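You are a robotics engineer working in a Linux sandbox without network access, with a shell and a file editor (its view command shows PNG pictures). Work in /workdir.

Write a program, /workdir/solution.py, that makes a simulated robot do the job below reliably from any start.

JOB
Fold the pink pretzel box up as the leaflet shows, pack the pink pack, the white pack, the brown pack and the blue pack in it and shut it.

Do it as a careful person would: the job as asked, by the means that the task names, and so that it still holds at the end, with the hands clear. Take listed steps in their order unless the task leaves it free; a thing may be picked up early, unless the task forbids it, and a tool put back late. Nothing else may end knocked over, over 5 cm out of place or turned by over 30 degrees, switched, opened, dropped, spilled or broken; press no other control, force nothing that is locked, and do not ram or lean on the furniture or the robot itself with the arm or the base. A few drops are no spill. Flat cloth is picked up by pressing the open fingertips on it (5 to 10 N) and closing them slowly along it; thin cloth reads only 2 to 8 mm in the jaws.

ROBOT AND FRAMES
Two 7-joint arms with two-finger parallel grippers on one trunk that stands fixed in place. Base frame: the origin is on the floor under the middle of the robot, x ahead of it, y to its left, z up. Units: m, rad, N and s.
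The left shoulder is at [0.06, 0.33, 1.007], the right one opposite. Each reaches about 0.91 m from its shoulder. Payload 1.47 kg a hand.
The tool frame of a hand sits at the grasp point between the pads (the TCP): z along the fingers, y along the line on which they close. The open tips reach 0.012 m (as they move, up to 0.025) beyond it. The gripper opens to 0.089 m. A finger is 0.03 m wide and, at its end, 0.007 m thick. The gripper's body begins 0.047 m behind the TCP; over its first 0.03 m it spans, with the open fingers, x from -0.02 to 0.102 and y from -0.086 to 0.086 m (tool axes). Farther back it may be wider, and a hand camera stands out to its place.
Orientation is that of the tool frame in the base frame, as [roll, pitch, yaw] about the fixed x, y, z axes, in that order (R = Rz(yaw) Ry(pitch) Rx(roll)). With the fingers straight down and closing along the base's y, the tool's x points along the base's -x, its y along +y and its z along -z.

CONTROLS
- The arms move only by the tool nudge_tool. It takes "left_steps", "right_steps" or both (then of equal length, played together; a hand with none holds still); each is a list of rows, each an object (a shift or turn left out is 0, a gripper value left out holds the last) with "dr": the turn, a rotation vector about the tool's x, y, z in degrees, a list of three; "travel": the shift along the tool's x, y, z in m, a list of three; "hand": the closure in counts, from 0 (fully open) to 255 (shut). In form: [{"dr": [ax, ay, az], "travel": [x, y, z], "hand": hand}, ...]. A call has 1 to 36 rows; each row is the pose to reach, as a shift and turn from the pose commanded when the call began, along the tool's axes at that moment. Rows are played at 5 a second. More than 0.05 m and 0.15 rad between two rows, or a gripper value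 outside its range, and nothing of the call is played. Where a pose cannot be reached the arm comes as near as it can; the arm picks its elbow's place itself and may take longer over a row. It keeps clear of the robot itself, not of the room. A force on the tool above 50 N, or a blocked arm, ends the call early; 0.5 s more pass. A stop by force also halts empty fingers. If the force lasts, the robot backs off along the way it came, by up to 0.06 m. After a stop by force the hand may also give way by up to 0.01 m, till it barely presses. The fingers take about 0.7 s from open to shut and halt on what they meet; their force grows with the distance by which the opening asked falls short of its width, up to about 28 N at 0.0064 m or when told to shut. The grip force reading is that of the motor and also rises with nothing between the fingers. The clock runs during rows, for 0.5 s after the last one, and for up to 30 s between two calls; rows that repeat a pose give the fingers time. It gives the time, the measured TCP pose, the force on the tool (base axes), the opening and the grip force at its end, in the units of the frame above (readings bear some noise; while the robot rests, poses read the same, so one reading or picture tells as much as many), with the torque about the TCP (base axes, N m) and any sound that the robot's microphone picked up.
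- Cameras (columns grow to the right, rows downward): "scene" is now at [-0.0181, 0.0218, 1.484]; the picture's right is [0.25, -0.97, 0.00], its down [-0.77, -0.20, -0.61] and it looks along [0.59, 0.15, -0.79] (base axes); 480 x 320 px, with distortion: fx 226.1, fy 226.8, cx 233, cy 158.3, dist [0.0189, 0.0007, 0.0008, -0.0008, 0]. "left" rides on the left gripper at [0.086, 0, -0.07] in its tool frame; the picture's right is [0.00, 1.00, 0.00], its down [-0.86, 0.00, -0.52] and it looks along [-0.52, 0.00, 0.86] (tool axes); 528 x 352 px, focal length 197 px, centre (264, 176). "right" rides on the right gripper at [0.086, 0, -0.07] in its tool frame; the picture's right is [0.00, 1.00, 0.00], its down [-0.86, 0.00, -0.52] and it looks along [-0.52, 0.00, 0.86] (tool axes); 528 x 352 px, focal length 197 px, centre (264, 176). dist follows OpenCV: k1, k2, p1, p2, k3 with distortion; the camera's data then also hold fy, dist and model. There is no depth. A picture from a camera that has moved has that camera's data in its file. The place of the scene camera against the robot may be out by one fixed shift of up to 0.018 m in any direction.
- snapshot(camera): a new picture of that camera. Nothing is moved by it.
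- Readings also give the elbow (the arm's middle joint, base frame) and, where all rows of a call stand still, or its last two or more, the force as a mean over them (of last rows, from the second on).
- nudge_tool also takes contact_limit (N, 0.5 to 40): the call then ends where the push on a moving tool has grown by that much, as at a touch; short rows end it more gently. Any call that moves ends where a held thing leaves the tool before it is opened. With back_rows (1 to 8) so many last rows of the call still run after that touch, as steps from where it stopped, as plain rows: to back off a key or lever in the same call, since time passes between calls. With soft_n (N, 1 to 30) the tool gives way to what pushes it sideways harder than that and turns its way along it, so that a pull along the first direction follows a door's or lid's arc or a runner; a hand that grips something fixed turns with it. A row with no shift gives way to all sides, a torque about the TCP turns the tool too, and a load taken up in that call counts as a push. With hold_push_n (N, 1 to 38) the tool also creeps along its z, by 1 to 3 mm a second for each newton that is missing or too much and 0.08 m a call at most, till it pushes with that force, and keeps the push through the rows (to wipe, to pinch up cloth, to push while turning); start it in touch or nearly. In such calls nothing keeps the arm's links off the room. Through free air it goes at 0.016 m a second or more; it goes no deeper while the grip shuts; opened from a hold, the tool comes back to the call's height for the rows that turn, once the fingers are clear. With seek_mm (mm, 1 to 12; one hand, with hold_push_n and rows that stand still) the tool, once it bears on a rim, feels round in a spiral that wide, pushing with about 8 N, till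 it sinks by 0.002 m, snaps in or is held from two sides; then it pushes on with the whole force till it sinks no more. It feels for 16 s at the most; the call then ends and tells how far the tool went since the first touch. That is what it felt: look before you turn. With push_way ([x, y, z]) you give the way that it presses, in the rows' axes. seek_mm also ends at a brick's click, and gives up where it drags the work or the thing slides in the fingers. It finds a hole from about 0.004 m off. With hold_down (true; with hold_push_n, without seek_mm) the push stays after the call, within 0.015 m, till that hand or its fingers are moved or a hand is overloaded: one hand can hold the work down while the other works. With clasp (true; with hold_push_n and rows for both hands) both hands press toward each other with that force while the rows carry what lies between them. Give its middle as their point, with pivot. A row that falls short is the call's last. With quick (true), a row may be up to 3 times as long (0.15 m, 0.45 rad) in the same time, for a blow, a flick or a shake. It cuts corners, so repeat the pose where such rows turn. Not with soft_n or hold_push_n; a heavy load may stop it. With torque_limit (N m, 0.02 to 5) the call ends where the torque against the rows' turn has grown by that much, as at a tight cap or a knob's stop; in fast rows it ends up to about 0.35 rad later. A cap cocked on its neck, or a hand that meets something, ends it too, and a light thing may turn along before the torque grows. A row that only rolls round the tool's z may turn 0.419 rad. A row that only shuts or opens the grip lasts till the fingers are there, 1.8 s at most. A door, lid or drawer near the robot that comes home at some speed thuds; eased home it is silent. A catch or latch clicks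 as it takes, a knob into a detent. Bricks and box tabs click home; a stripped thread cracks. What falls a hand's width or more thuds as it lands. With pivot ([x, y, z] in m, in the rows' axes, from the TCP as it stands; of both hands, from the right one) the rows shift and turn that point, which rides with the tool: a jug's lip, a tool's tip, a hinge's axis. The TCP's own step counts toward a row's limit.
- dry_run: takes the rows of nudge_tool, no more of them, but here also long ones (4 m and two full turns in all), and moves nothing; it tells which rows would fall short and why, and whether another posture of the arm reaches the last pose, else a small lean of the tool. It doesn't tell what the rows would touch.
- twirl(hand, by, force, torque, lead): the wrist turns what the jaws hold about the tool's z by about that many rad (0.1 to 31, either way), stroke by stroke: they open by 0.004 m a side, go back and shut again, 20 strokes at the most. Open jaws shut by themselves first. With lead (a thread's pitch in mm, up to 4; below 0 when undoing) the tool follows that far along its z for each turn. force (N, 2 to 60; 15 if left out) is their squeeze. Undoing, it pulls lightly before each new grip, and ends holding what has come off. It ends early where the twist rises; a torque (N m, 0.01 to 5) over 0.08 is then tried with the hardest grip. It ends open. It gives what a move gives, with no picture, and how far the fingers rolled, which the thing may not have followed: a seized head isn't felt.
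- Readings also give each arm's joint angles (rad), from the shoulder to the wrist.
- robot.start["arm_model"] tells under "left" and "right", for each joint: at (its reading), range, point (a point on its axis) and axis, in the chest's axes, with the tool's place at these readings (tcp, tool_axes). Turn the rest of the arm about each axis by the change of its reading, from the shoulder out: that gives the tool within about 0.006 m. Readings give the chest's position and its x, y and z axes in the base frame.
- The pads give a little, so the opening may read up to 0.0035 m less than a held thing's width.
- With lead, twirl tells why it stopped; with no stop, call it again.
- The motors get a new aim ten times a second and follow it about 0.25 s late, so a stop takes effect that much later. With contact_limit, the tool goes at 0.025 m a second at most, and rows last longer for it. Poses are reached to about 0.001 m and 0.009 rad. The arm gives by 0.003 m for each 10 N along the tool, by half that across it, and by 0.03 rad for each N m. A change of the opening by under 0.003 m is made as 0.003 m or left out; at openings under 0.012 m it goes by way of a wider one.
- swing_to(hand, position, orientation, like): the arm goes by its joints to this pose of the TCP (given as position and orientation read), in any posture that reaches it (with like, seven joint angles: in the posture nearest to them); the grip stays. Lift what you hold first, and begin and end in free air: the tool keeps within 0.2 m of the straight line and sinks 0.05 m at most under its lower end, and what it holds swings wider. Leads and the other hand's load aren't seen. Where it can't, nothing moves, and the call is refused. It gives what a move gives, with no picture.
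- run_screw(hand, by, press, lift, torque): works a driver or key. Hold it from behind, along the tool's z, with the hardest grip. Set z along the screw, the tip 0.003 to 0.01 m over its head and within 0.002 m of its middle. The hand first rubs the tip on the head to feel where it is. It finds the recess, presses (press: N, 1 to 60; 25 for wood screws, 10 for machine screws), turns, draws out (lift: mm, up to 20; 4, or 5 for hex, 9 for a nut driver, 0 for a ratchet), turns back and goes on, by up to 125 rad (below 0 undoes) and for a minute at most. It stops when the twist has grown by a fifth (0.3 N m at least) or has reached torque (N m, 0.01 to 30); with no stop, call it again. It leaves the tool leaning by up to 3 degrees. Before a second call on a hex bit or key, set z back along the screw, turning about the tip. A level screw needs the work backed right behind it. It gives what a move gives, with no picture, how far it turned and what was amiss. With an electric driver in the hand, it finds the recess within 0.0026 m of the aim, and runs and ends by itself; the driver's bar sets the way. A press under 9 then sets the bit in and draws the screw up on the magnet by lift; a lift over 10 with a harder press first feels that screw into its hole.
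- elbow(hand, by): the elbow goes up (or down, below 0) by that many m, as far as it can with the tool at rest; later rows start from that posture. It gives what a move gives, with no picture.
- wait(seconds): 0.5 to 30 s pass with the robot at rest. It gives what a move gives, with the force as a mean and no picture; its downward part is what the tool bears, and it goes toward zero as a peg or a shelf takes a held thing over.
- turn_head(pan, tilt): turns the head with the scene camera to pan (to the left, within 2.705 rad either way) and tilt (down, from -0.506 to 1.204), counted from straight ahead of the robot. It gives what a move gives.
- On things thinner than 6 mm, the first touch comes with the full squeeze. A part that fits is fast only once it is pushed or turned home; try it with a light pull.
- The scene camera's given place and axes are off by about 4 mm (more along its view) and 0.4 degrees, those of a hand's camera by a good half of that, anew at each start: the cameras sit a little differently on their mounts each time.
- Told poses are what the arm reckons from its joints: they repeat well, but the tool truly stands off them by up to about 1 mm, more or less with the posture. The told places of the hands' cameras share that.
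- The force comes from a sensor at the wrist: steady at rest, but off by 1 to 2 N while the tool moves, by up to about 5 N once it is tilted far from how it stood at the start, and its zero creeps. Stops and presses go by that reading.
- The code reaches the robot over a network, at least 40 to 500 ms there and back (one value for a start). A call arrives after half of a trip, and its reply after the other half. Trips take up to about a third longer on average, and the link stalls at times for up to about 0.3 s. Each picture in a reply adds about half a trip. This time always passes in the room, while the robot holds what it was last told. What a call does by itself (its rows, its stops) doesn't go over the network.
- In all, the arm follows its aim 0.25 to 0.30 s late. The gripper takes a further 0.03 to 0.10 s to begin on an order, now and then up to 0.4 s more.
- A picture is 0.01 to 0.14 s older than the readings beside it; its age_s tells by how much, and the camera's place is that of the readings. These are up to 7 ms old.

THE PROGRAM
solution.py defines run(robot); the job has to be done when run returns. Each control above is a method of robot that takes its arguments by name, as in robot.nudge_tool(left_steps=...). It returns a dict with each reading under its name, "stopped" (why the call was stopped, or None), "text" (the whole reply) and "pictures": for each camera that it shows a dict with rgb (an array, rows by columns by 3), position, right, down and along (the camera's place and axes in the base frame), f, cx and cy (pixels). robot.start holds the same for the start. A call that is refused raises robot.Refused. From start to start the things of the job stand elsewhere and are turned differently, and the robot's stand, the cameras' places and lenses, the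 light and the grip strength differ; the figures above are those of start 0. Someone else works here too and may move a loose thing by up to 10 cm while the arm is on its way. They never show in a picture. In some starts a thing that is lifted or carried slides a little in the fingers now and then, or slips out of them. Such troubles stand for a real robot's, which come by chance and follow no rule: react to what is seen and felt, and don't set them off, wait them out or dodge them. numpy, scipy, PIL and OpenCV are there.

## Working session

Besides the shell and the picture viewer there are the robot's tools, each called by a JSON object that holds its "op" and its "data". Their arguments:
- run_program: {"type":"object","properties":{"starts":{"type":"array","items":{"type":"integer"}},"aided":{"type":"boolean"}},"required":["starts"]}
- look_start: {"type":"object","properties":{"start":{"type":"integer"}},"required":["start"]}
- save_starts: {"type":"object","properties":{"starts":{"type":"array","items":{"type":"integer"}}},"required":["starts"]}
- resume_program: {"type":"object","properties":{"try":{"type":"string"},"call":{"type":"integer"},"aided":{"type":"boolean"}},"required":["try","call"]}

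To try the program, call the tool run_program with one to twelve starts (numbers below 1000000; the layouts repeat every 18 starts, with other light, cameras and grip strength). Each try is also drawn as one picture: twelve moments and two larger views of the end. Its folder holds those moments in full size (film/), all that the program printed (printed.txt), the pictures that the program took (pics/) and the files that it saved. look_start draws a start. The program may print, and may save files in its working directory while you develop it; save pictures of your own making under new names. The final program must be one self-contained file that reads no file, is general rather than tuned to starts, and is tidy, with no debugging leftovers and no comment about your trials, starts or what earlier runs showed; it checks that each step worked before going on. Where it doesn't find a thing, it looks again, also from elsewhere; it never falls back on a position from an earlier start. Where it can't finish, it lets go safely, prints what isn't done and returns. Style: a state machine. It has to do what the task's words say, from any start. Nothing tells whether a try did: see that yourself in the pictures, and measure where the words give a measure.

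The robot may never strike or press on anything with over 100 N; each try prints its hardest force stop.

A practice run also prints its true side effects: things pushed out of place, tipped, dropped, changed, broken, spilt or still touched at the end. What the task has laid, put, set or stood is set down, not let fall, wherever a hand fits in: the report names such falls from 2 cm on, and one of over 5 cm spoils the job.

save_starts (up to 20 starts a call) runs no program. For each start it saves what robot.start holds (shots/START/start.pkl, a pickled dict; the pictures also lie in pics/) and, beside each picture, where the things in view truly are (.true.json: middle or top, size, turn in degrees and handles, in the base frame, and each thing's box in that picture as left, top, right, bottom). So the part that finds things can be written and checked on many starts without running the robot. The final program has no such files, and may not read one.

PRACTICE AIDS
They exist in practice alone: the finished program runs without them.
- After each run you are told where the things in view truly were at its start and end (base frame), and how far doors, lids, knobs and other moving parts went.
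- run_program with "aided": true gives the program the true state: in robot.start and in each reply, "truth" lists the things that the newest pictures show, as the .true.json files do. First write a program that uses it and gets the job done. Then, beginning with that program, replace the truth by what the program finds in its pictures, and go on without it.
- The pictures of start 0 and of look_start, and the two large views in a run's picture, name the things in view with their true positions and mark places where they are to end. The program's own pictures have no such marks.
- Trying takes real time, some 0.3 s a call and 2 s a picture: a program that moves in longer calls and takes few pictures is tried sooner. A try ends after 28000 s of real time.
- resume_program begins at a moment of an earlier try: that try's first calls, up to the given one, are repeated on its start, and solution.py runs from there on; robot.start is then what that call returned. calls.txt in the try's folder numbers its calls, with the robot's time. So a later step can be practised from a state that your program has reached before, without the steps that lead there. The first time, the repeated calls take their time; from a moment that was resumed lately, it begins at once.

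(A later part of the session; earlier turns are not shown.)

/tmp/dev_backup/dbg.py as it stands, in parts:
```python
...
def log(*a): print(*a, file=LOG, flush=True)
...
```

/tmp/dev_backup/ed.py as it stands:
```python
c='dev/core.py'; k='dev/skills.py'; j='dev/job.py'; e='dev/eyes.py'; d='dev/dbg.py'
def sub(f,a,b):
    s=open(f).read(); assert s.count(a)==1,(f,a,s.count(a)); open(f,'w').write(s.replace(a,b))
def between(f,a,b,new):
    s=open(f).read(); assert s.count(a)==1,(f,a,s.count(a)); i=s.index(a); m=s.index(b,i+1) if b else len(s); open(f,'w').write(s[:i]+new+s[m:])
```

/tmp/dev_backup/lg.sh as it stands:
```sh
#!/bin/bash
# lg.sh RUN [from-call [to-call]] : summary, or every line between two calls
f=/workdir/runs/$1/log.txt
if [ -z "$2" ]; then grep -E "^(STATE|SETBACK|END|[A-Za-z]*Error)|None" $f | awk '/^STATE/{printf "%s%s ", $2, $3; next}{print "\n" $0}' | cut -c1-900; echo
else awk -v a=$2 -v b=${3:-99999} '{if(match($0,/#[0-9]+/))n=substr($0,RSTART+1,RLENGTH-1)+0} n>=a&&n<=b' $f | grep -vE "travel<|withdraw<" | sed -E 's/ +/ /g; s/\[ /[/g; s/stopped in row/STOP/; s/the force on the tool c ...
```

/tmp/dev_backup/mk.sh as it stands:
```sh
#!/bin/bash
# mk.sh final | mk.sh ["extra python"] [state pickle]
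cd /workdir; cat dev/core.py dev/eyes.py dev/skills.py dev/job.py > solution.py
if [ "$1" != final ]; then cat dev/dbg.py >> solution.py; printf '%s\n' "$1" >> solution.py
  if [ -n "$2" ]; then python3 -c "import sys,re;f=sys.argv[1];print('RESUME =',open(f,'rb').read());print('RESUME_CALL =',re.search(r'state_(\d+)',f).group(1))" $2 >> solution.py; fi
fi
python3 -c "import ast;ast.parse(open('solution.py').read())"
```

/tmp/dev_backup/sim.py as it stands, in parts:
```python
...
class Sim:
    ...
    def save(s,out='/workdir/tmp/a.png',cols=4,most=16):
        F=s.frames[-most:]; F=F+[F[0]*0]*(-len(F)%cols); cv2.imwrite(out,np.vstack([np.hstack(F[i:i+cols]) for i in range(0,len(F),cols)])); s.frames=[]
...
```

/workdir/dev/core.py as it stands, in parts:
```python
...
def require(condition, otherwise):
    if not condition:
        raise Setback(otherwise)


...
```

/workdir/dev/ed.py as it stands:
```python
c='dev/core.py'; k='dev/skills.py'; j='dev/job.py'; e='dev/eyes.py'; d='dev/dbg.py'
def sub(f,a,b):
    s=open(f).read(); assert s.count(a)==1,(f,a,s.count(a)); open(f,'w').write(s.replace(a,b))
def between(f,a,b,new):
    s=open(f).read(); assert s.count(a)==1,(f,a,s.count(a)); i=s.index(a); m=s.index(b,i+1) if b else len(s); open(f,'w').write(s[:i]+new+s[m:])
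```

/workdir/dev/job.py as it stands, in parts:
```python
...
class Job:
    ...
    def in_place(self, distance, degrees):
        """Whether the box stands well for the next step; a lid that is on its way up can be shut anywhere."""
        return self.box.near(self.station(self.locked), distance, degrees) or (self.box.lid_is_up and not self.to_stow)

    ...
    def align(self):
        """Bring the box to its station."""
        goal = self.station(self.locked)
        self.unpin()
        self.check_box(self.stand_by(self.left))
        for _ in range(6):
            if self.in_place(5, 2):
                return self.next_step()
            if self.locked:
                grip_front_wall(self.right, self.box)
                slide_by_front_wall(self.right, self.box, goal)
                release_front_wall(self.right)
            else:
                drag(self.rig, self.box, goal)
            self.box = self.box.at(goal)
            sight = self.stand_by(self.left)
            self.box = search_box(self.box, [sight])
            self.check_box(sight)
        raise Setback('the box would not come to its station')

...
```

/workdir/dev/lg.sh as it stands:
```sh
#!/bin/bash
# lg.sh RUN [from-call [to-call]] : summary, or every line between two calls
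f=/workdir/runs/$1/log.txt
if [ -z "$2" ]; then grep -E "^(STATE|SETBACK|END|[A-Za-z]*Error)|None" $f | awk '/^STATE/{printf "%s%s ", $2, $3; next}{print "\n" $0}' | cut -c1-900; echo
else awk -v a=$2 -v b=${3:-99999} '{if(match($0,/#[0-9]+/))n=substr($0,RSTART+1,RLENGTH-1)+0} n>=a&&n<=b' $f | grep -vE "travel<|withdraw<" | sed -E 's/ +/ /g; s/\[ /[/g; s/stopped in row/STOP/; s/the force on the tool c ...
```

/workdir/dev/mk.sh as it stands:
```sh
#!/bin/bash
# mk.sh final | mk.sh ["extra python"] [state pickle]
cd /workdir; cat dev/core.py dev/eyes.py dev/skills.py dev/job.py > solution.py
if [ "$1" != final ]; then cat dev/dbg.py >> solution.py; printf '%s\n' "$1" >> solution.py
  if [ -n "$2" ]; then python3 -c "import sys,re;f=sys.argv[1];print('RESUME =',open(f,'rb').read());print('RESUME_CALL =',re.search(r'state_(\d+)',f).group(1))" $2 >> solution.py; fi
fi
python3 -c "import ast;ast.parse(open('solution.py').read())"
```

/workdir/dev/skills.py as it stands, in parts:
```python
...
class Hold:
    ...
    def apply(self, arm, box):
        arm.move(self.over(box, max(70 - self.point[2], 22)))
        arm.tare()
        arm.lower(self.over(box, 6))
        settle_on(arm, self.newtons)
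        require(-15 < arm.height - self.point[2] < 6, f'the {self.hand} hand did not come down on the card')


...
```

```bash
cd /workdir && dev/lg.sh 096_start109; awk '/STATE align/{c++} c==1' runs/096_start109/log.txt | awk '/STATE fold_sides/{exit}{print}' | grep -E "FIT|move_both|drag<" | cut -c1-170 | head -70; grep table runs/096_start109/log.txt
```

```text
survey#0 clear#18 clear#30 clear#43 align#43 fold_sides#121 fold_ears#161 raise_front#204 lock_front#212 align#263 raise_back#275 
END 506.2 ['raise_back', 'fold_wings', 'fill', 'shut']

  FIT [11] [542 95 37.9] 0.95 err [-0.2  0.8] -0.1  
   #46 t81 l drag<align [  0.8 200.8 110.1] F[ 0.2  0.2 -0.2] w0.0   
   #50 t90 r drag<align [   0.1 -170.1  109.8] F[-0.  -0.5 -0.2] w57.9   
   #55 t106 l drag<align [ 26.3 192.3   1.7] F[1.8 3.1 7.4] w0.0   
  FIT [12] [435 59 0.7] 0.90 err [-0.4  0.2] -0.4  
   #62 t116 l drag<align [ -0.4 199.5 109.7] F[0.3 0.2 0.4] w0.0   
   #65 t121 r drag<align [  -1.1 -169.3  109.9] F[-0.4 -0.3  0. ] w0.0   
   #70 t133 l drag<align [  9.5 215.1   1.3] F[-2.4 -1.2  8.1] w0.0   
  FIT [13] [409 75 -8.7] 0.92 err [-0.1  0.6] -0.1  
   #77 t144 l drag<align [  0.  199.4 110.1] F[-0.3  0.6 -0.2] w0.0   
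   #80 t149 r drag<align [  -1.3 -169.7  110.2] F[-0.2 -0.3 -0.1] w0.0   
   #85 t160 l drag<align [  2.6 201.6   1.5] F[-0.8 -0.2  7.2] w0.0   
  FIT [14] [398 78 -12.4] 0.93 err [-0.1  0.5] -0.3  
   #92 t171 l drag<align [ -0.2 199.9 110. ] F[ 0.  -0.1 -0.1] w0.0   
   #95 t175 r drag<align [   0.5 -170.   110.4] F[ 0.2 -0.3 -0.3] w0.0   
   #100 t185 l drag<align [  1.4 200.6   1.7] F[-0.5  0.3  7.5] w0.0   
  FIT [15] [391 80 -14.5] 0.94 err [-0.4  0.5] 0.1  
   #107 t195 l drag<align [  0.3 199.6 109.6] F[-0.1 -0.   0.1] w0.0   
   #110 t199 r drag<align [   0.2 -170.5  110.3] F[0.1 0.  0.1] w0.0   
   #115 t209 l drag<align [  1.1 200.1   1.5] F[-1.5 -0.3  8.3] w0.0   
  FIT [16] [387 82 -15.7] 0.95 err [-0.6  0.8] -0.2  
  table 297.0 457.0 {'brown': '[650 -162 160.0]', 'pink': '[420 -135 170.0]', 'white': '[394 -262 170.0]', 'blue': '[590 -252 10.0]'} [ 1.1 -0.7  1.3  0.1  0.  -0.3] [ 1.1 -0.1  2.2 -0.   0.1  0.2]
```

```bash
cd /workdir && for r in runs/08[89]_start* runs/09[136]_start*; do echo "$r: "; awk '/STATE lock_front/{c=1} c' $r/log.txt | awk '/roll_inner|SETBACK/{exit}{print}' | grep -E " l move<press" | grep -E "w(8[89]|9)" | sed -E 's/ +/ /g; s/l move<press//' | cut -c1-80 | tr '\n' '|'; echo; done
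```

```text
runs/088_start12: 
 #259 t439  [ 0.8 88.3 50.6] F[-0. 0.1 3.4] w89.9 ns=84 fs=83 | #261 t442  [ 0.9 88.6 41. ] F[-4.9 0.2 15.7] w91.5 fs=92 ns=92 | #263 t444  [ 0.5 88.6 41.1] F[-0.7 0.5 16.9] w91.1 |
runs/088_start13: 
 #216 t380  [ 0.8 87.5 51.9] F[-0.4 -0.1 3.4] w89.9 fs=82 ns=83 | #218 t383  [ 0.4 87.3 41.4] F[-6.2 1.3 17. ] w91.6 ns=92 fs=92 | #220 t385  [ 0. 87.7 41.6] F[ 0.6 -0.4 15. ] w91.1 |
runs/088_start8: 
 #217 t352  [ 1.2 88. 52.5] F[-0.3 0.2 3.7] w90.1 ns=83 fs=81 | #219 t355  [-0.4 88.3 41.6] F[-5.9 1. 15.3] w91.7 ns=92 fs=91 | #221 t357  [-1.1 88.5 41.6] F[-1. 0.2 16.1] w91.3 |
runs/088_start9: 
 #220 t364  [ 0.5 87.4 51.3] F[0.3 0.4 2.9] w90.5 ns=84 fs=83 | #222 t367  [ 0.8 88.4 41.9] F[-4.8 0.8 15.7] w91.5 fs=92 ns=92 | #224 t369  [ 0.7 88.6 41.9] F[-1.4 -0.4 17.3] w91.5 |
runs/089_start10: 
 #200 t392  [ 0.7 87.7 51.4] F[-0.1 0.1 3.6] w90.4 fs=83 ns=84 | #202 t395  [ 0.4 87.9 42. ] F[-5.3 0. 15.2] w91.6 fs=92 ns=92 | #204 t398  [-0. 87.8 42. ] F[ 0.3 -0.1 15.5] w91.2 |
runs/089_start11: 
 #265 t416  [ 1. 88.2 50.9] F[0.3 0.4 3.3] w89.9 ns=84 fs=83 | #267 t420  [ 1.4 88.6 41.7] F[-5.8 0.8 16.3] w91.6 fs=92 ns=92 | #269 t422  [ 0.9 88.5 41.6] F[-0.2 -1.2 16.3] w91.1 |
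runs/089_start14: 
 #215 t365  [ 0.4 88.2 51.3] F[-0.1 0.2 3.3] w89.7 ns=84 fs=83 | #217 t368  [ 0.4 89.1 41.4] F[-4.7 0.5 16. ] w91.5 fs=92 ns=92 | #219 t370  [ 0.1 89. 41.5] F[-1.3 -0.3 15.5] w91.2 |
runs/089_start15: 
 #220 t373  [ 1.2 88.3 50.4] F[-0.2 0.4 3.5] w90.4 fs=82 ns=83 | #222 t376  [ 1.2 88.7 40. ] F[-6.5 0.6 16.6] w91.5 fs=92 ns=92 | #224 t379  [ 0.3 88.7 40.4] F[ 0.7 0.3 15.9] w91.1 |
runs/089_start16: 
 #235 t378  [ 0.9 88. 52.1] F[-0.2 0.1 3.6] w90.0 ns=84 fs=82 | #237 t381  [ 0.5 88.2 42.3] F[-5.4 0.3 15.2] w91.5 ns=92 fs=91 | #239 t383  [-0.6 88.2 41.8] F[-2. 0.1 16. ] w91.2 |
runs/089_start17: 
 #190 t321  [ 1.4 87.7 52.4] F[ 0.3 -0.1 3.4] w89.6 ns=83 fs=81 | #192 t324  [ 1.1 87.4 41.1] F[-5.9 -0. 15.8] w91.7 ns=92 fs=92 nfe=89 | #194 t327  [-0.1 87.3 40.6] F[-1. 0. 16.2] w91.4 |
runs/091_start18: 
 #215 t368  [ 0.9 88.1 51.8] F[0. 0.3 3.8] w90.1 fs=83 ns=83 | #217 t371  [ 4. 88.6 39.8] F[-0.7 0.1 14.5] w90.9 fs=92 ns=92 ffe=89 | #219 t373  [ 4.3 88.7 39.2] F[ 0.1 -0.7 14.7] w90.9 |
runs/091_start19: 
 #221 t437  [ 0.1 88.1 52.4] F[-0.1 0.4 3.9] w89.5 fs=84 ns=84 | #223 t440  [ 0.7 88. 42.2] F[-5.6 -0. 16.8] w91.6 fs=92 ns=92 | #225 t443  [-0. 88.1 42.2] F[-0.3 1.8 17.8] w91.2 |
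runs/091_start20: 
 #195 t332  [ 0.8 87.9 51.4] F[0.1 0.5 3.5] w90.0 fs=83 ns=84 | #197 t336  [ 0.3 89.1 41.5] F[-6.7 0.7 16.7] w91.6 fs=92 ns=92 | #199 t338  [-0.1 88.9 42.1] F[ 0.2 0.4 16.4] w91.1 |
runs/091_start21: 
 #178 t308  [ 0.5 87.7 51.9] F[-0.2 0.4 3.6] w89.6 ns=83 fs=82 | #180 t311  [-0.1 88.6 41.2] F[-5.9 1.1 16.4] w91.5 ns=92 fs=91 | #182 t313  [-1.2 88.5 41.1] F[-1.1 -0.1 15.9] w90.9 |
runs/091_start22: 
 #203 t334  [ 1. 87.8 51.7] F[-0. 0.5 3.3] w90.0 fs=83 ns=84 | #205 t337  [ 0.9 88.2 41.8] F[-5. 2.1 16. ] w91.5 fs=92 ns=92 | #207 t340  [ 0.6 88.6 41.6] F[-0.6 -0.6 15.6] w91.5 |
runs/091_start23: 
 #216 t357  [ 1.2 87.9 52. ] F[0.2 0.2 3.5] w89.9 fs=82 ns=83 | #218 t360  [ 0.8 88.5 41.6] F[-5.3 0.5 15.8] w91.6 fs=92 ns=92 | #220 t362  [ 0.5 88.5 41.7] F[ 0.2 0.2 15.2] w91.3 |
runs/091_start24: 
 #223 t410  [ 0.3 87.6 51.4] F[0.2 0.1 3.6] w89.9 ns=83 fs=83 | #225 t414  [ 1.1 87.6 41.7] F[-5.8 1.2 15.4] w91.8 ns=92 fs=92 | #227 t416  [ 0.4 87.9 41.7] F[ 0.5 -0.7 15.4] w91.0 |
runs/091_start25: 
 #215 t358  [ 1.2 87.5 53.2] F[0.2 0.1 4.1] w89.6 fs=81 ns=82 | #217 t361  [ 0.8 87.9 41.5] F[-6.1 1.2 16.3] w91.6 fs=92 ns=92 | #219 t364  [ 0.4 87.9 41.6] F[ 0.2 0.1 16.8] w91.3 |
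runs/093_start26: 
 #221 t366  [ 0.3 88.5 52. ] F[0. 0.3 3.6] w89.7 fs=82 ns=82 | #223 t369  [ 0.5 88.5 40.9] F[-6. 1.5 17. ] w91.5 fs=92 ns=92 | #225 t371  [-0. 89. 41.1] F[-0. -1.4 17.6] w91.3 |
runs/093_start27: 
 #244 t466  [ 0.8 88.3 52. ] F[-0.1 0.4 3.7] w89.9 ns=83 fs=82 | #246 t469  [ 0.6 89.2 41.7] F[-5.2 0.5 16.3] w91.5 ns=92 fs=92 | #248 t472  [ 0.1 89.2 41.7] F[-0.1 -0.5 17.1] w91.3 |
runs/093_start28: 
 #210 t352  [ 1.5 87.9 51.8] F[-0.2 0.3 3.7] w89.7 fs=83 ns=83 | #212 t355  [ 4.5 88.8 39.2] F[-0.8 0.2 13.1] w90.8 fs=92 ns=92 ffe=89 | #214 t357  [ 5.6 88.6 38.6] F[ 0.1 -0.1 15.5] w90.8 |
runs/093_start29: 
 #237 t376  [ 0.9 88.2 50.2] F[0.4 0.5 3.1] w90.4 fs=83 ns=84 | #239 t380  [ 1.5 88.5 40.8] F[-5.8 -0.1 15.8] w91.6 ns=92 fs=92 | #241 t382  [ 1.1 88.4 40.8] F[-1.1 0.3 16.3] w91.2 |
runs/093_start37: 
 #211 t356  [ 0.6 88.3 52.2] F[0.2 0.5 4.1] w90.0 fs=82 ns=83 | #213 t359  [ 0.8 88.5 41.7] F[-5.1 1.6 16.3] w91.7 fs=92 ns=92 | #215 t361  [ 0.5 88.5 41.7] F[-1. -0.3 17.4] w91.7 |
runs/093_start38: 
 #189 t319  [ 1.5 87.9 51.5] F[-0.1 0.2 3.2] w90.0 fs=83 ns=84 | #191 t322  [ 0.9 87.8 41.7] F[-5.3 1.3 14.9] w91.7 fs=92 ns=92 ffe=89 | #193 t324  [ 0.5 87.9 41.7] F[ 0.1 -0.2 15.9] w91.3 |
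runs/096_start108: 
 #216 t359  [ 1.1 89. 51.8] F[0.2 0.6 3.9] w90.1 fs=82 ns=82 | #218 t362  [ 4.2 89.7 38.6] F[-1.3 0.3 12.9] w90.7 fs=92 ns=92 | #220 t364  [ 5.7 89.7 37.9] F[-0. -0.3 15.7] w90.7 ffe=89 |
runs/096_start109: 
 #237 t437  [ 0.3 88. 52.7] F[-0. 0.8 3.9] w89.9 ns=83 fs=82 | #239 t441  [ 0.6 88.9 41.6] F[-5.2 2.1 15.6] w91.5 ns=92 fs=92 | #241 t443  [ 0.1 89.3 41.7] F[ 0.6 -0.8 15.1] w91.2 |
```

```bash
cd /workdir && cat dev/v.py; ls runs/096_start108/film; python3 -c "
from PIL import Image
im=Image.open('runs/096_start108/film.png'); print(im.size); im.crop((0,600,1280,1000)).save('/tmp/a.png')"
```

```text
import sys
exec(open('/workdir/dev/vt.py').read())
A=load(sys.argv[1]); ims=[A[int(i)]['rgb'][...,::-1] for i in sys.argv[2:]]
while len(ims)%3: ims.append(ims[0]*0)
cv2.imwrite('/tmp/a.png',np.vstack([np.hstack(ims[i:i+3]) for i in range(0,len(ims),3)]))
00_0s.png
01_24s.png
02_47s.png
03_74s.png
04_103s.png
05_128s.png
06_154s.png
07_195s.png
08_244s.png
09_304s.png
10_376s.png
11_443s.png
(1280, 1000)
```

View /tmp/a.png

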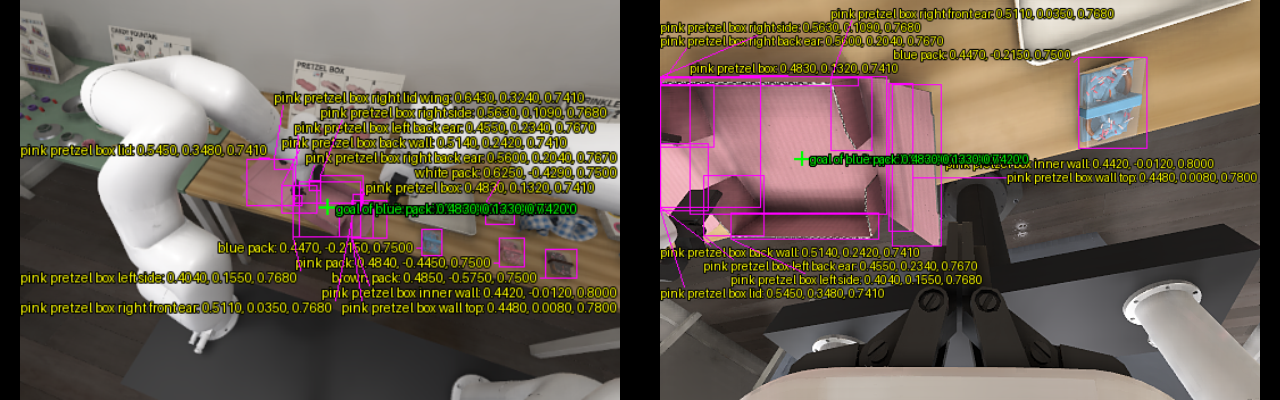

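```bash
cd /workdir && dev/lg.sh 093_start28 206 232; echo ....; dev/lg.sh 093_start28 280 300; echo ....;  dev/lg.sh 091_start18 211 228; echo ...; dev/lg.sh 091_start22 199 216
```

```text
 #206 t347 l move<travel [0.1 88.5 98.1] F[-0.1 0.2 -0.1] w88.3 
 FIT [34] [530 132 -17.6] 0.92 err [0.4 -0.1] -0.2 fw=46(44) wt=-1(1) fs=74(75) fbe=84(85) ffe=86(82) ns=73(74) nbe=83(84) nfe=84 
 #208 t348 l move<apply [0.2 87.6 75.7] F[0.2 -0. -0.1] w88.7 
 #209 t350 l move<lower [0.3 87.9 59.8] F[0.2 0.1 1.2] w88.7 
 #210 t352 l move<press [1.5 87.9 51.8] F[-0.2 0.3 3.7] w89.7 fs=83 ns=83 
 #211 t353 l move<settle_on [1.1 88.3 51.4] F[-0.2 -0.2 3.6] w89.7 
 #212 t355 l move<press [4.5 88.8 39.2] F[-0.8 0.2 13.1] w90.8 fs=92 ns=92 ffe=89 
 #213 t356 l move<settle_on [4.5 88.8 39.1] F[0.3 0.2 13.6] w90.8 
 #214 t357 l move<press [5.6 88.6 38.6] F[0.1 -0.1 15.5] w90.8 
 FIT [35] [529 132 -17.2] 0.90 err [-0.5 -0.1] 0.2 fw=46 wt=-2(1) fs=91(92) fbe=84(85) ffe=86(89) ns=92(92) nbe=81(83) nfe=85 
 #216 t361 r roll_inner_wall<lock_front [53.9 -208.5 109.5] F[0.3 0.1 0.5] w0.0 
 #217 t362 r move<travel [54.3 -208.8 44.4] F[0.3 -0.2 0.1] w0.0 
 #218 t363 r move<roll_inner_wall [54.1 -161.9 44.5] F[0.5 -0. 0.2] w0.0 
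 #219 t370 r move<roll_inner_wall [54.7 -81.4 22.5] F[2.6 3.2 3.1] w10.8 wt=77 iw=95 fw=90 
 #220 t372 r move<roll_inner_wall [54.6 -81.9 22.1] F[0.2 -0.7 6.1] w10.1 iw=98 
SETBACK lock_front the inner wall did not come down against the front wall
 #221 t375 r move<open_up [53.9 -84.5 5.9] F[0.5 0.8 0.5] w88.7 fw=49 iw=56 wt=42 
 #222 t377 r move<withdraw [53.8 -84.4 43.4] F[0.4 0.3 0.5] w88.7 
 #223 t378 r move<withdraw [54.3 -84.7 150.2] F[0.8 0.5 -0.3] w88.7 
 #224 t379 l move<open_up [7.7 89.2 37.8] F[0.5 0.4 15.7] w90.4 
 #225 t381 l move<withdraw [7.8 89. 59.5] F[-0.9 0. 1.5] w88.7 ffe=83 fs=73 ns=74 
 #226 t383 l move<withdraw [7.4 89.6 149. ] F[-0.3 0.6 0. ] w88.3 
STATE survey #226 t383
 #227 t384 l move<travel [8.2 90.1 239.4] F[-0.3 0.2 0. ] w88.3 
 #228 t386 l survey<g [-74.8 142.5 284.8] F[-0.2 0.2 0. ] w88.3 
 #229 t388 l move<travel [-79.2 141.5 296.6] F[-0.2 -0.2 0. ] w0.0 
 #230 t389 r move<travel [54.2 -84.7 239.7] F[0. 0.2 0.1] w88.7 
 #231 t391 r survey<g [79.3 -354.4 285.6] F[0.3 0.4 0.8] w88.7 
 #232 t393 r move<travel [74. -355.6 296. ] F[0.3 0.5 0.5] w0.0 
 READ [36, 37] front wall 48.0 wall top 30.0 
 READ [36, 37] inner wall 68.0 55.5
 READ [36, 37] front wall 48.0 wall top 30.0 
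 READ [36, 37] inner wall 68.0 55.5
 FIT [36, 37] [529 134 -17.1] 0.97 err [-0.6 -0. ] -0.2 fw=50 wt=36 iw=62(56) fs=73(73) fbe=84(86) ffe=86 ns=76(74) nbe=81(82) nfe=89(87) 
 FIT [36, 37] [529 134 -17.1] 0.97 err [-0.6 0. ] -0.2 fw=52 wt=29 iw=68(56) fs=73(73) fbe=84(86) ffe=85 ns=76(74) nbe=81(82) nfe=89(87) 
 FIT [36, 37] [529 134 -17.1] 0.97 err [-0.6 0. ] -0.2 fw=52 wt=29 iw=68(56) fs=73(73) fbe=84(86) ffe=85 ns=76(74) nbe=81(82) nfe=89(87) 
 table 446.0 607.0 {'pink': '[496 -265 0.0]', 'white': '[541 -450 0.0]', 'blue': '[676 -480 90.0]', 'brown': '[524 -562 90.0]'} [1.5 -1.7 4.7 0.1 0.2 0.1] [0.6 -0.6 2. 0.1 0.1 -0. ]
....
 #280 t465 l stand_by<unpin [10.6 289. 165.1] F[0.1 0.1 0. ] w0.0 
 FIT [45] [534 130 -16.3] 0.85 err [0. -1.8] 0.0 fw=50(48) wt=28(42) iw=67(55) fs=74 fbe=84 ffe=90(82) ns=74 nbe=78 nfe=89(87) 
 #283 t469 l pin<square_sides [0.5 88. 109.4] F[-0.1 0.3 0. ] w0.0 
 #284 t471 l move<travel [-0.2 88.1 98.1] F[-0.3 0.1 0.2] w88.3 
 FIT [46] [535 129 -16.9] 0.85 err [1.2 -2.2] -0.5 fw=49(48) wt=28(42) iw=67(55) fs=74(75) fbe=84(85) ffe=90(82) ns=72(74) nbe=79(82) nfe=89 
 #286 t472 l move<apply [-0.1 88.3 75.2] F[-0.1 -0.1 0.3] w88.3 
 #287 t473 l move<lower [-0.1 88. 59.6] F[-0.2 0.4 0.6] w88.7 
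 #288 t476 l move<press [1.2 88.1 51. ] F[0. 0.6 3.3] w89.7 fs=84 ns=84 
 #289 t476 l move<settle_on [0.7 89.1 50.8] F[0.2 0.2 3. ] w89.7 nbe=81 
 #290 t479 l move<press [4.8 89.2 39.1] F[0.1 -0.3 13.9] w90.8 fs=92 ns=92 ffe=89 
 #291 t480 l move<settle_on [4.9 89.3 39. ] F[0.4 -0.4 14. ] w90.8 
 #292 t481 l move<press [5.5 89.3 38.8] F[0.4 0. 15.2] w90.8 
 FIT [47] [534 129 -16.4] 0.83 err [0.7 -1.9] 0.1 fw=50 wt=29(42) iw=66(55) fs=91(92) fbe=84(84) ffe=90(89) ns=92(92) nbe=75(80) nfe=89 
 #294 t484 r roll_inner_wall<lock_front [53.9 -142.8 110.2] F[-0.4 -0.5 0. ] w0.0 
 #295 t486 r move<travel [53.8 -139.4 75.4] F[-0.4 -0.5 0.5] w68.0 
 #296 t492 r move<roll_inner_wall [53.8 -82.9 25.4] F[-1.1 2.1 1.7] w6.5 wt=73 iw=107 fw=90 nbe=78 
 #297 t493 r move<roll_inner_wall [53.9 -83. 19.6] F[-1.6 2.6 2.4] w6.5 
 #298 t495 l move<withdraw [7.9 88.9 58.1] F[-0.2 0.4 -0.4] w88.3 fbe=82 
 #299 t496 l move<withdraw [7.2 89. 84.5] F[-0.2 0.3 -0.4] w88.3 
....
 #211 t363 l move<travel [-0.1 87.7 97.5] F[0.1 -0.3 0. ] w88.9 
 FIT [33] [476 127 -16.3] 0.92 err [1.9 0.1] -0.4 fw=47(45) wt=-2(1) fs=74(74) fbe=84(83) ffe=86(84) ns=74(75) nbe=84(84) nfe=84 
 #213 t364 l move<apply [0.4 88.4 75.4] F[0.2 -0. 0.1] w88.9 
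 #214 t366 l move<lower [-0. 88.1 60. ] F[-1.2 0.1 1.5] w88.9 
 #215 t368 l move<press [0.9 88.1 51.8] F[0. 0.3 3.8] w90.1 fs=83 ns=83 
 #216 t369 l move<settle_on [0.4 88.2 51.3] F[-0. 0.1 3.8] w90.1 
 #217 t371 l move<press [4. 88.6 39.8] F[-0.7 0.1 14.5] w90.9 fs=92 ns=92 ffe=89 
 #218 t372 l move<settle_on [4. 88.6 39.8] F[-0.7 -0.2 14.4] w90.9 
 #219 t373 l move<press [4.3 88.7 39.2] F[0.1 -0.7 14.7] w90.9 
 FIT [34] [476 127 -16.3] 0.91 err [2. 0.3] -0.2 fw=46 wt=-2(1) fs=91(92) fbe=84(82) ffe=86(89) ns=91(92) nbe=86(84) nfe=85 
 #221 t376 r roll_inner_wall<lock_front [54.1 -208.3 110.1] F[0. 0. 0.1] w0.0 
 #222 t377 r move<travel [53.9 -207.9 45.4] F[0.1 0. 0.2] w0.0 
 #223 t380 r move<roll_inner_wall [54.2 -161.8 44.7] F[-0. 0.1 0.1] w0.0 
 #224 t386 r move<roll_inner_wall [54.8 -84.4 20.9] F[-0.8 -2.6 4.3] w6.2 wt=72 iw=109 fw=90 nfe=90 
 #225 t387 r move<roll_inner_wall [54.8 -84.4 20.4] F[0.2 -2.1 5. ] w6.2 
 #226 t389 l move<withdraw [-0.2 88.9 62. ] F[0.2 -0.2 -0.1] w88.9 fs=89 ns=89 
 #227 t390 l move<withdraw [-0.7 88.6 85.2] F[-0.6 -0.1 -0.2] w88.9 
...
 #199 t330 l move<travel [-0.1 88.1 97.3] F[-0.1 0.3 -0.2] w88.7 
 FIT [31] [375 89 -16.0] 0.92 err [-0. -0.5] -0.0 fw=45(44) wt=-1(1) fs=74(74) fbe=84(84) ffe=86(82) ns=74(74) nbe=84(83) nfe=84 
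 #201 t331 l move<apply [-0.1 87.9 75.1] F[-0.1 -0. -0.1] w88.7 
 #202 t332 l move<lower [0.7 87.7 59.9] F[-0.3 0.3 2.5] w88.7 
 #203 t334 l move<press [1. 87.8 51.7] F[-0. 0.5 3.3] w90.0 fs=83 ns=84 
 #204 t335 l move<settle_on [1.1 88.3 51.1] F[-0.2 -0.1 3.4] w90.0 
 #205 t337 l move<press [0.9 88.2 41.8] F[-5. 2.1 16. ] w91.5 fs=92 ns=92 
 #206 t338 l move<settle_on [0.5 88.8 41.7] F[-0. -1. 13.5] w91.2 
 #207 t340 l move<press [0.6 88.6 41.6] F[-0.6 -0.6 15.6] w91.5 
 FIT [32] [375 89 -16.0] 0.92 err [0.1 -0.8] -0.0 fw=46 wt=-3(1) fs=91(92) fbe=84(83) ffe=86 ns=92(92) nbe=83(82) nfe=85 
 #209 t342 r roll_inner_wall<lock_front [54. -208.7 110. ] F[-0.2 -1.4 -0.8] w0.0 ffe=89 
 #210 t343 r move<travel [53.8 -208.3 44.8] F[-0.1 -0.8 -0.8] w0.0 
 #211 t345 r move<roll_inner_wall [54.3 -162.1 45.3] F[-0.3 -1.3 -0.6] w0.0 
 #212 t352 r move<roll_inner_wall [54.7 -83.8 20. ] F[-0.5 1.4 3.3] w6.5 wt=72 iw=108 fw=90 nfe=90 
 #213 t353 r move<roll_inner_wall [54.5 -83.9 19.6] F[-1.5 1.7 5.3] w6.5 
 #214 t355 l move<withdraw [-4.3 89.5 66.6] F[-0. 0.1 -0.7] w88.7 nbe=81 ns=89 
 #215 t356 l move<withdraw [-4.4 89.3 85.3] F[-0.2 -0.1 -0.2] w88.7 
```

```bash
cd /workdir && cat > dev/margins.py <<'E'
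import re,glob,sys,collections,numpy as np
S=collections.defaultdict(list)
pat=re.compile(r'#(\d+) t(\d+) (\w) (\w+)<(\w+) \[([^\]]*)\] F\[([^\]]*)\] w([\d.-]+)')
for f in sorted(glob.glob('runs/*/log.txt')):
    run=f.split('/')[1]
    if int(run[:3])<int(sys.argv[1]): continue
    state=None; L=[]
    for l in open(f):
        if l.startswith('STATE'): state=l.split()[1]
        m=pat.search(l)
        if m: L.append((state,m[3],m[4],m[5],np.array(m[6].split(),float),np.array(m[7].split(),float),float(m[8]),int(m[1])))
        m=re.search(r'FIT \[[^\]]*\] (\[[^\]]*\]|None) ([\d.]+) err (?:\[([^\]]*)\] ([\d.-]+))?',l)
        if m and m[1]!='None':
            S['agree '+state].append((float(m[2]),run))
            if m[3]: S['fit err '+state].append((np.linalg.norm(np.array(m[3].split(),float)),run))
        elif m: S['NONE '+state].append((1,run))
        m=re.search(r'READ \[\d+\] ([a-z ]+) ([\d.]+) ([\d.-]+)?',l)
        if m: S[f'read {m[1]} {state}'].append((float(m[2]),run))
        m=re.search(r'PACK (\w+) .* err \[([^\]]*)\] z',l)
        if m and len(m[2].split())==2: S['pack err '+state].append((np.linalg.norm(np.array(m[2].split(),float)),run))
    for i,(st,h,a,b,p,F,w,n) in enumerate(L):
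        nx=L[i+1] if i+1<len(L) else (None,)*8
        if b=='grip_front_wall' and a=='move': S['front wall grip w'].append((w,run))
        if b=='roll_inner_wall' and nx[3]!=b and a=='move': S['roll w'].append((w,run))
        if b=='tip_lid': S['tip_lid F'].append((np.linalg.norm(F),run))
        if b=='press' and st=='shut': S['lid height'].append((p[2],run))
        if b=='press' and st=='raise_back' and h=='l': S['pull F'].append((F[2],run))
        if b=='press' and L[i-1][3]=='settle_on' and L[i-3][3]=='settle_on': S[f'hold z {st} {h} w{w>50}'].append((p[2],run))
        if b=='lower': S[f'lower F {st} {h}'].append((np.linalg.norm(F),run))
        if b=='take_pack' and w<58: S['pack w'].append((w,run))
for k in sorted(S):
    v=sorted(S[k]); x=np.array([a for a,_ in v])
    print(f'{k:34s} n={len(v):4d} min {x[0]:6.2f} ({v[0][1][:3]}/{v[0][1][9:]}) med {np.median(x):6.2f} max {x[-1]:6.2f} ({v[-1][1][:3]}/{v[-1][1][9:]})')
E
python3 dev/margins.py 88
```

```text
NONE fold_wings                    n=   2 min   1.00 (089/15) med   1.00 max   1.00 (089/15)
NONE survey                        n=   2 min   1.00 (089/16) med   1.00 max   1.00 (089/16)
agree align                        n= 203 min   0.81 (089/15) med   0.93 max   0.95 (096/109)
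agree fill                         n= 105 min   0.80 (089/15) med   0.92 max   0.93 (093/38)
agree fold_ears                    n= 133 min   0.88 (091/18) med   0.94 max   0.95 (096/109)
agree fold_sides                   n= 135 min   0.84 (089/17) med   0.94 max   0.95 (096/109)
agree fold_wings                   n= 151 min   0.70 (089/15) med   0.92 max   0.95 (088/13)
agree lock_front                   n=  88 min   0.83 (093/28) med   0.92 max   0.94 (093/26)
agree raise_back                   n=  96 min   0.91 (089/17) med   0.94 max   0.94 (093/38)
agree raise_front                  n=  29 min   0.89 (089/14) med   0.93 max   0.94 (091/23)
agree shut                         n=  69 min   0.82 (089/15) med   0.92 max   0.93 (093/29)
agree survey                       n= 116 min   0.68 (089/16) med   0.97 max   0.99 (096/109)
fit err align                      n= 203 min   0.10 (093/38) med   0.76 max   2.12 (091/23)
fit err fill                       n= 105 min   0.00 (088/13) med   0.73 max   1.91 (091/23)
fit err fold_ears                  n= 133 min   0.10 (091/25) med   1.56 max   2.94 (089/15)
fit err fold_sides                 n= 135 min   0.20 (093/37) med   0.92 max   3.03 (089/15)
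fit err fold_wings                 n= 151 min   0.10 (088/9) med   0.64 max   1.91 (091/19)
fit err lock_front                 n=  88 min   0.14 (091/20) med   0.81 max   2.51 (093/28)
fit err raise_back                 n=  96 min   0.00 (091/19) med   0.85 max   1.77 (093/26)
fit err raise_front                n=  29 min   0.22 (091/20) med   0.73 max   1.92 (089/15)
fit err shut                       n=  69 min   0.10 (093/27) med   0.67 max   1.79 (091/20)
fit err survey                     n= 116 min   0.14 (091/22) med   0.90 max   3.69 (089/16)
front wall grip w                  n=  59 min   6.20 (088/8) med   6.40 max   6.50 (093/37)
hold z fold_ears l wFalse          n=  26 min   1.40 (089/15) med   2.40 max   2.90 (089/16)
hold z fold_sides r wFalse         n=  26 min   2.80 (088/9) med   3.30 max   3.90 (091/24)
hold z fold_wings r wFalse         n=  24 min   1.70 (088/9) med   2.30 max   2.70 (093/26)
hold z lock_front l wFalse         n=   2 min   1.90 (096/108) med   2.10 max   2.30 (093/28)
hold z lock_front l wTrue          n=  28 min  37.70 (096/108) med  41.60 max  42.20 (091/19)
hold z raise_back r wFalse         n=  24 min   0.90 (088/9) med   1.50 max   1.90 (093/26)
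hold z raise_front l wFalse        n=   1 min   2.10 (088/12) med   2.10 max   2.10 (088/12)
lid height                         n=  23 min  50.60 (089/15) med  52.30 max  53.30 (089/16)
lower F align l                    n=  69 min   0.10 (088/8) med   0.37 max   1.10 (089/16)
lower F align r                    n= 104 min   0.00 (088/8) med   0.36 max   2.41 (089/15)
lower F fill r                     n=  72 min   0.14 (089/15) med   0.58 max   1.33 (093/28)
lower F fold_ears l                n=  26 min   0.00 (091/25) med   0.31 max   0.52 (089/16)
lower F fold_sides l               n=  26 min   0.00 (091/22) med   0.37 max   0.81 (091/19)
lower F fold_sides r               n=  26 min   0.10 (091/25) med   0.30 max   0.93 (093/28)
lower F fold_wings l               n=  24 min   0.10 (088/12) med   0.39 max   0.82 (088/9)
lower F fold_wings r               n=  24 min   0.14 (093/27) med   0.37 max   0.91 (088/8)
lower F lock_front l               n=  55 min   0.10 (091/25) med   0.58 max   3.02 (096/109)
lower F raise_back l               n=  24 min   0.10 (089/17) med   0.37 max   0.91 (089/10)
lower F raise_back r               n=  48 min   0.10 (089/11) med   0.32 max   0.96 (093/29)
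lower F raise_front l              n=   1 min   0.55 (088/12) med   0.55 max   0.55 (088/12)
lower F raise_front r              n=  26 min   0.00 (089/15) med   0.32 max   0.92 (089/14)
lower F shut l                     n=  23 min   0.10 (089/14) med   0.37 max   0.88 (091/19)
lower F shut r                     n=  23 min   0.22 (091/25) med   0.46 max   1.04 (091/20)
pack err clear                     n= 249 min   0.00 (088/12) med   1.08 max  15.04 (091/24)
pack err fill                      n= 388 min   0.00 (088/8) med   1.08 max   4.54 (089/15)
pack w                             n= 226 min  48.70 (088/13) med  52.00 max  52.50 (091/24)
pull F                             n=  24 min  -8.90 (089/15) med  -7.35 max  -4.10 (091/21)
read far back ear fold_ears        n=  27 min  32.00 (089/15) med  84.00 max 100.00 (093/29)
read far front ear fold_ears       n=  28 min  48.00 (088/12) med  84.00 max 100.00 (096/109)
read far side fold_sides           n=  31 min   0.00 (096/109) med  72.00 max  76.00 (093/37)
read far wing fold_wings           n=  27 min   4.00 (089/15) med  88.00 max 100.00 (089/15)
read flap fold_wings               n=  24 min  76.00 (088/12) med  76.00 max  80.00 (093/28)
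read front wall raise_front        n=  26 min  40.00 (089/11) med  44.00 max  44.00 (096/109)
read lid shut                      n=  23 min  88.00 (089/10) med  92.00 max 100.00 (093/27)
read near back ear fold_ears       n=  26 min  84.00 (088/12) med  84.00 max  88.00 (088/13)
read near front ear fold_ears      n=  26 min  84.00 (088/12) med  84.00 max  88.00 (089/17)
read near side fold_sides          n=  26 min  72.00 (088/12) med  76.00 max  76.00 (096/109)
read near wing fold_wings          n=  24 min  84.00 (091/18) med  88.00 max  92.00 (093/27)
roll w                             n=  26 min   6.20 (088/8) med   6.40 max  10.10 (093/28)
tip_lid F                          n= 207 min   0.10 (089/14) med   0.64 max   3.06 (091/24)
```

```bash
cd /workdir && for r in runs/08[89]_start* runs/09[13]_start*; do awk '/STATE raise_back/{c=1} /STATE fold_wings/{c=0} c' $r/log.txt | grep -B1 -E " l move<press" | sed -E 's/ +/ /g' | cut -c1-110 | tr '\n' '|'; echo " ${r:5}"; done
```

```text
 #338 t579 l move<raise_back_wall [-60.1 44.3 226.2] F[-0.4 2.7 -3.3] w1.9 fl=-17 bw=83 | #339 t582 l move<press [-60. 43.7 228.4] F[-0.7 3. -7.2] w1.9 bw=90 | 088_start12
 #295 t524 l move<raise_back_wall [-60.1 45.5 226.3] F[-0.2 4.1 -2. ] w2.0 fl=-17 bw=81 | #296 t527 l move<press [-60.1 44.4 229.4] F[ 2.7 4. -7.5] w2.0 fl=-14 bw=90 | 088_start13
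 #296 t486 l move<raise_back_wall [-60. 44.4 227.3] F[-0.4 0.6 -2.1] w2.0 fl=-18 bw=79 | #297 t489 l move<press [-60.3 43.4 231.4] F[ 0.9 1.5 -7.3] w2.0 fl=-14 bw=90 | 088_start8
 #299 t502 l move<raise_back_wall [-60. 44.2 226.4] F[ 1.7 1.1 -1.4] w2.1 fl=-17 bw=81 | #300 t506 l move<press [-60. 43.9 229.7] F[ 0.9 2.1 -7.7] w2.1 fl=-14 bw=90 | 088_start9
 #279 t550 l move<raise_back_wall [-60.3 46. 226. ] F[ 0.2 6.7 -1.6] w2.0 fl=-16 bw=82 | #280 t554 l move<press [-60.2 45.2 228. ] F[ 0.7 7.3 -5.3] w2.0 bw=88 | 089_start10
 #344 t550 l move<raise_back_wall [-60.3 44.9 226.7] F[ 0.7 1.5 -2.3] w2.0 fl=-18 bw=80 | #345 t553 l move<press [-60.6 43.3 230.2] F[-1.1 2.1 -7. ] w2.0 fl=-14 bw=90 | 089_start11
 #295 t506 l move<raise_back_wall [-59.5 44.6 226.6] F[ 0.9 1.2 -2.3] w2.1 fl=-17 bw=81 | #296 t509 l move<press [-59.7 44.3 229.7] F[ 2. 1.9 -7.2] w2.1 fl=-14 bw=90 | 089_start14
 #300 t516 l move<raise_back_wall [-59.9 45.8 226.1] F[-1.2 6.9 -2.9] w2.0 fl=-15 bw=88 | #301 t519 l move<press [-59.6 46.1 226.8] F[ 0.2 6.1 -8.9] w2.0 | 089_start15
 #314 t511 l move<raise_back_wall [-60. 45.3 226. ] F[-2.7 5.7 -2.3] w2.1 fl=-18 bw=78 | #315 t514 l move<press [-60. 44.6 228.7] F[-1.7 4.7 -4.9] w2.1 bw=85 | 089_start16
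 #269 t456 l move<raise_back_wall [-59.8 44.2 227. ] F[-2.2 0.8 -3.1] w2.1 fl=-17 bw=82 | #270 t459 l move<press [-59.8 43.3 229.3] F[-2.4 2. -7.4] w2.1 fl=-15 bw=90 | 089_start17
 #294 t509 l move<raise_back_wall [-59.9 44.7 226.8] F[ 0.2 0.9 -1.1] w2.0 fl=-18 bw=77 | #295 t512 l move<press [-60. 43.5 231.8] F[ 0.6 1.7 -7.4] w2.0 fl=-14 bw=90 | 091_start18
 #300 t593 l move<raise_back_wall [-60. 44.2 226.8] F[ 0. 2.3 -3.4] w1.9 fl=-17 bw=82 | #301 t596 l move<press [-60.5 43.4 229.5] F[ 1.8 1.4 -7.2] w1.9 fl=-14 bw=90 | 091_start19
 #274 t472 l move<raise_back_wall [-60.7 44.3 226.5] F[-1.3 1.9 -1.9] w2.0 fl=-19 bw=77 | #275 t476 l move<press [-60.4 43.1 231.5] F[ 0.5 1.6 -6.1] w2.0 fl=-15 bw=90 | 091_start20
 #257 t448 l move<raise_back_wall [-59.1 45.6 225.9] F[ 1.4 4.3 -1.3] w1.9 fl=-19 bw=75 | #258 t451 l move<press [-59.2 43.6 230.6] F[ 1.5 3.1 -4.1] w1.9 fl=-16 bw=87 | 091_start21
 #282 t469 l move<raise_back_wall [-59.7 44.2 227.2] F[ 1.5 1.2 -2.6] w2.0 fl=-17 bw=81 | #283 t472 l move<press [-59.8 44.1 230.2] F[ 2.2 2.1 -8.1] w2.0 fl=-14 bw=90 | 091_start22
 #295 t494 l move<raise_back_wall [-59.8 44.1 226.4] F[ 2. 1.3 -2.7] w2.0 fl=-18 bw=80 | #296 t497 l move<press [-59.5 43.8 230.1] F[ 1.8 2.1 -7.4] w2.0 fl=-14 bw=90 | 091_start23
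 #302 t565 l move<raise_back_wall [-60.2 44.5 227.6] F[-1.9 3.5 -1.5] w1.9 fl=-18 bw=79 | #303 t568 l move<press [-60.1 43.6 231.4] F[ 0.9 1.8 -7.8] w1.9 fl=-14 bw=90 | 091_start24
 #295 t497 l move<raise_back_wall [-59.4 44.2 225.8] F[ 0.7 2.7 -3.2] w2.0 fl=-16 bw=86 | #296 t500 l move<press [-59.7 44. 227.1] F[ 2. 2.6 -8. ] w2.0 bw=90 | 091_start25
 #300 t504 l move<raise_back_wall [-60.5 44.5 227. ] F[-2.7 2.8 -1.7] w2.1 fl=-17 bw=81 | #301 t507 l move<press [-60.3 43.5 230.5] F[-0.7 1.6 -6.9] w2.1 fl=-14 bw=90 | 093_start26
 #323 t618 l move<raise_back_wall [-59.6 44.4 226.2] F[ 2.1 1.1 -2.7] w1.9 fl=-17 bw=81 | #324 t622 l move<press [-59.7 43. 229.1] F[ 1. 2. -8.2] w1.9 fl=-14 bw=90 | 093_start27
 #366 t610 l move<raise_back_wall [-59.9 45. 226.4] F[-0.2 4.6 -1.3] w2.1 fl=-18 bw=79 | #367 t614 l move<press [-59.9 43.7 230.3] F[-0.4 4.6 -6.2] w2.1 fl=-14 bw=90 | 093_start28
 #317 t514 l move<raise_back_wall [-59.8 45.5 226.9] F[ 0.9 3.6 -2. ] w2.0 fl=-17 bw=81 | #318 t517 l move<press [-60.2 44.5 230.3] F[ 2.9 3.9 -7.9] w2.0 fl=-14 bw=90 | 093_start29
 #290 t490 l move<raise_back_wall [-60. 44.4 226.8] F[-1.5 4.2 -2.2] w1.9 fl=-16 bw=84 | #291 t493 l move<press [-60. 44. 228.8] F[-1.1 3.7 -6.4] w1.9 bw=90 | 093_start37
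 #268 t459 l move<raise_back_wall [-59.5 44.9 226.4] F[ 0.1 0.7 -3.4] w2.0 fl=-16 bw=84 | #269 t462 l move<press [-59.7 44.4 228.5] F[ 0.7 2. -7.7] w2.0 bw=90 | 093_start38
```

```bash
cd /workdir && for r in runs/08[89]_start* runs/09[136]_start*; do grep -E "READ \[[0-9]+\] (far|near) (side|wing)|READ \[[0-9]+\] flap" $r/log.txt | awk -v r=$r '$(NF-1)<48 || $NF<48 {print r, $0}' | grep -vE "(side|wing|flap) (7|8|9|10)[0-9]\.0 *$"; done; dev/lg.sh 096_start109 130 152
```

```text
runs/088_start12   READ [17] far side 28.0 6.2
runs/088_start13   READ [47] far wing 8.0 7.0
runs/089_start15   READ [48] far wing 4.0 4.5
runs/089_start16   READ [25] far side 8.0 4.6
runs/091_start19   READ [19] far side 8.0 5.3
runs/091_start19   READ [46] far wing 16.0 6.4
runs/091_start25   READ [18] far side 8.0 4.2
runs/096_start109   READ [20] far side 0.0 1.6
 #130 t232 r move<settle_on [-0.6 -46. 3.1] F[0.8 0.5 26. ] w0.0 
 #131 t234 r move<press [-0.6 -46. 3.1] F[0.4 0.2 28.1] w0.0 
 FIT [19] [386 81 -15.8] 0.95 err [-0.7 0.6] -0.2 
 #133 t237 l fold_panel<fold [100.3 39.9 109.6] F[-0.3 -0.3 0.7] w0.0 
 #134 t239 l move<travel [99.4 39.4 9.6] F[-0.2 -0.3 1.3] w89.0 
 #135 t240 l move<fold_panel [96.8 39.8 5.5] F[-0. 0.1 -0.3] w88.3 
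 #136 t243 l move<press [98.6 39.6 2. ] F[0.4 -0.2 3.4] w89.6 
 #137 t246 l move<press [92.8 40. 2.6] F[5.6 -0.2 1.6] w89.0 
 #138 t248 l move<press [96.5 39.9 -0.1] F[3. 1.6 14.3] w89.9 
 #139 t250 l move<fold_panel [92.4 40.2 5.3] F[2.3 0.1 -1.2] w89.0 fs=3 STOP 3 (left hand): the held thing left the tool; the commanded pose is now the 
 #140 t254 l move<fold_panel [5.3 40. 24.9] F[0. 0.2 -0.7] w88.3 
 #141 t257 l move<fold_panel [54.7 40. 82.3] F[-0.3 0.2 -1. ] w88.3 
 #142 t258 l move<fold [92.4 40.2 149.5] F[-0.3 0.2 -1.1] w88.3 
 READ [20] far side 0.0 1.6
 FIT [20] [386 80 -15.6] 0.94 err [-0.3 -0.7] 0.0 
 #144 t260 l fold_panel<fold [99.7 39.9 109.9] F[-0.4 0.2 -0.9] w88.3 
 #145 t261 l move<travel [99.7 40. 21. ] F[-0.3 0. -0.9] w88.3 
 #146 t263 l move<fold_panel [97.4 39.3 5.4] F[0.2 -0. 0.3] w88.3 
 #147 t265 l move<press [98. 39.9 2.5] F[0.4 0.5 3.1] w89.3 
 #148 t268 l move<press [92.3 39.9 2.9] F[4.9 0.5 1.8] w89.0 
 #149 t270 l move<press [96.4 40. -0.2] F[3.7 1. 13.8] w89.9 
 #150 t276 l move<fold_panel [7.3 39.9 26.9] F[2.6 2.6 5.8] w89.0 fs=143 ffe=-8 fbe=-8 
 #151 t278 l move<fold_panel [54.3 40.4 80.6] F[0.6 0.1 -0.2] w88.3 fs=74 fbe=-0 ffe=-0 
 #152 t280 l move<fold [91. 39.9 149.8] F[0.1 0.7 -0.2] w88.3 
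 READ [21] far side 72.0 74.0
 FIT [21] [386 80 -15.6] 0.91 err [-0.5 -0.6] -0.3 fs=74(74) 
```

```bash
cd /workdir && python3 - <<'E'
exec(open('dev/ed.py').read())
sub(k,"require(-15 < arm.height - self.point[2] < 6,","require(-23 < arm.height - self.point[2] < 6,")
sub(j,"""        for _ in range(6):
            if self.in_place(5, 2):""","""        for _ in range(9):
            if self.in_place(5, 2):""")
E
dev/mk.sh "MAX_FAILS=8"
```

```text
(no output)
```

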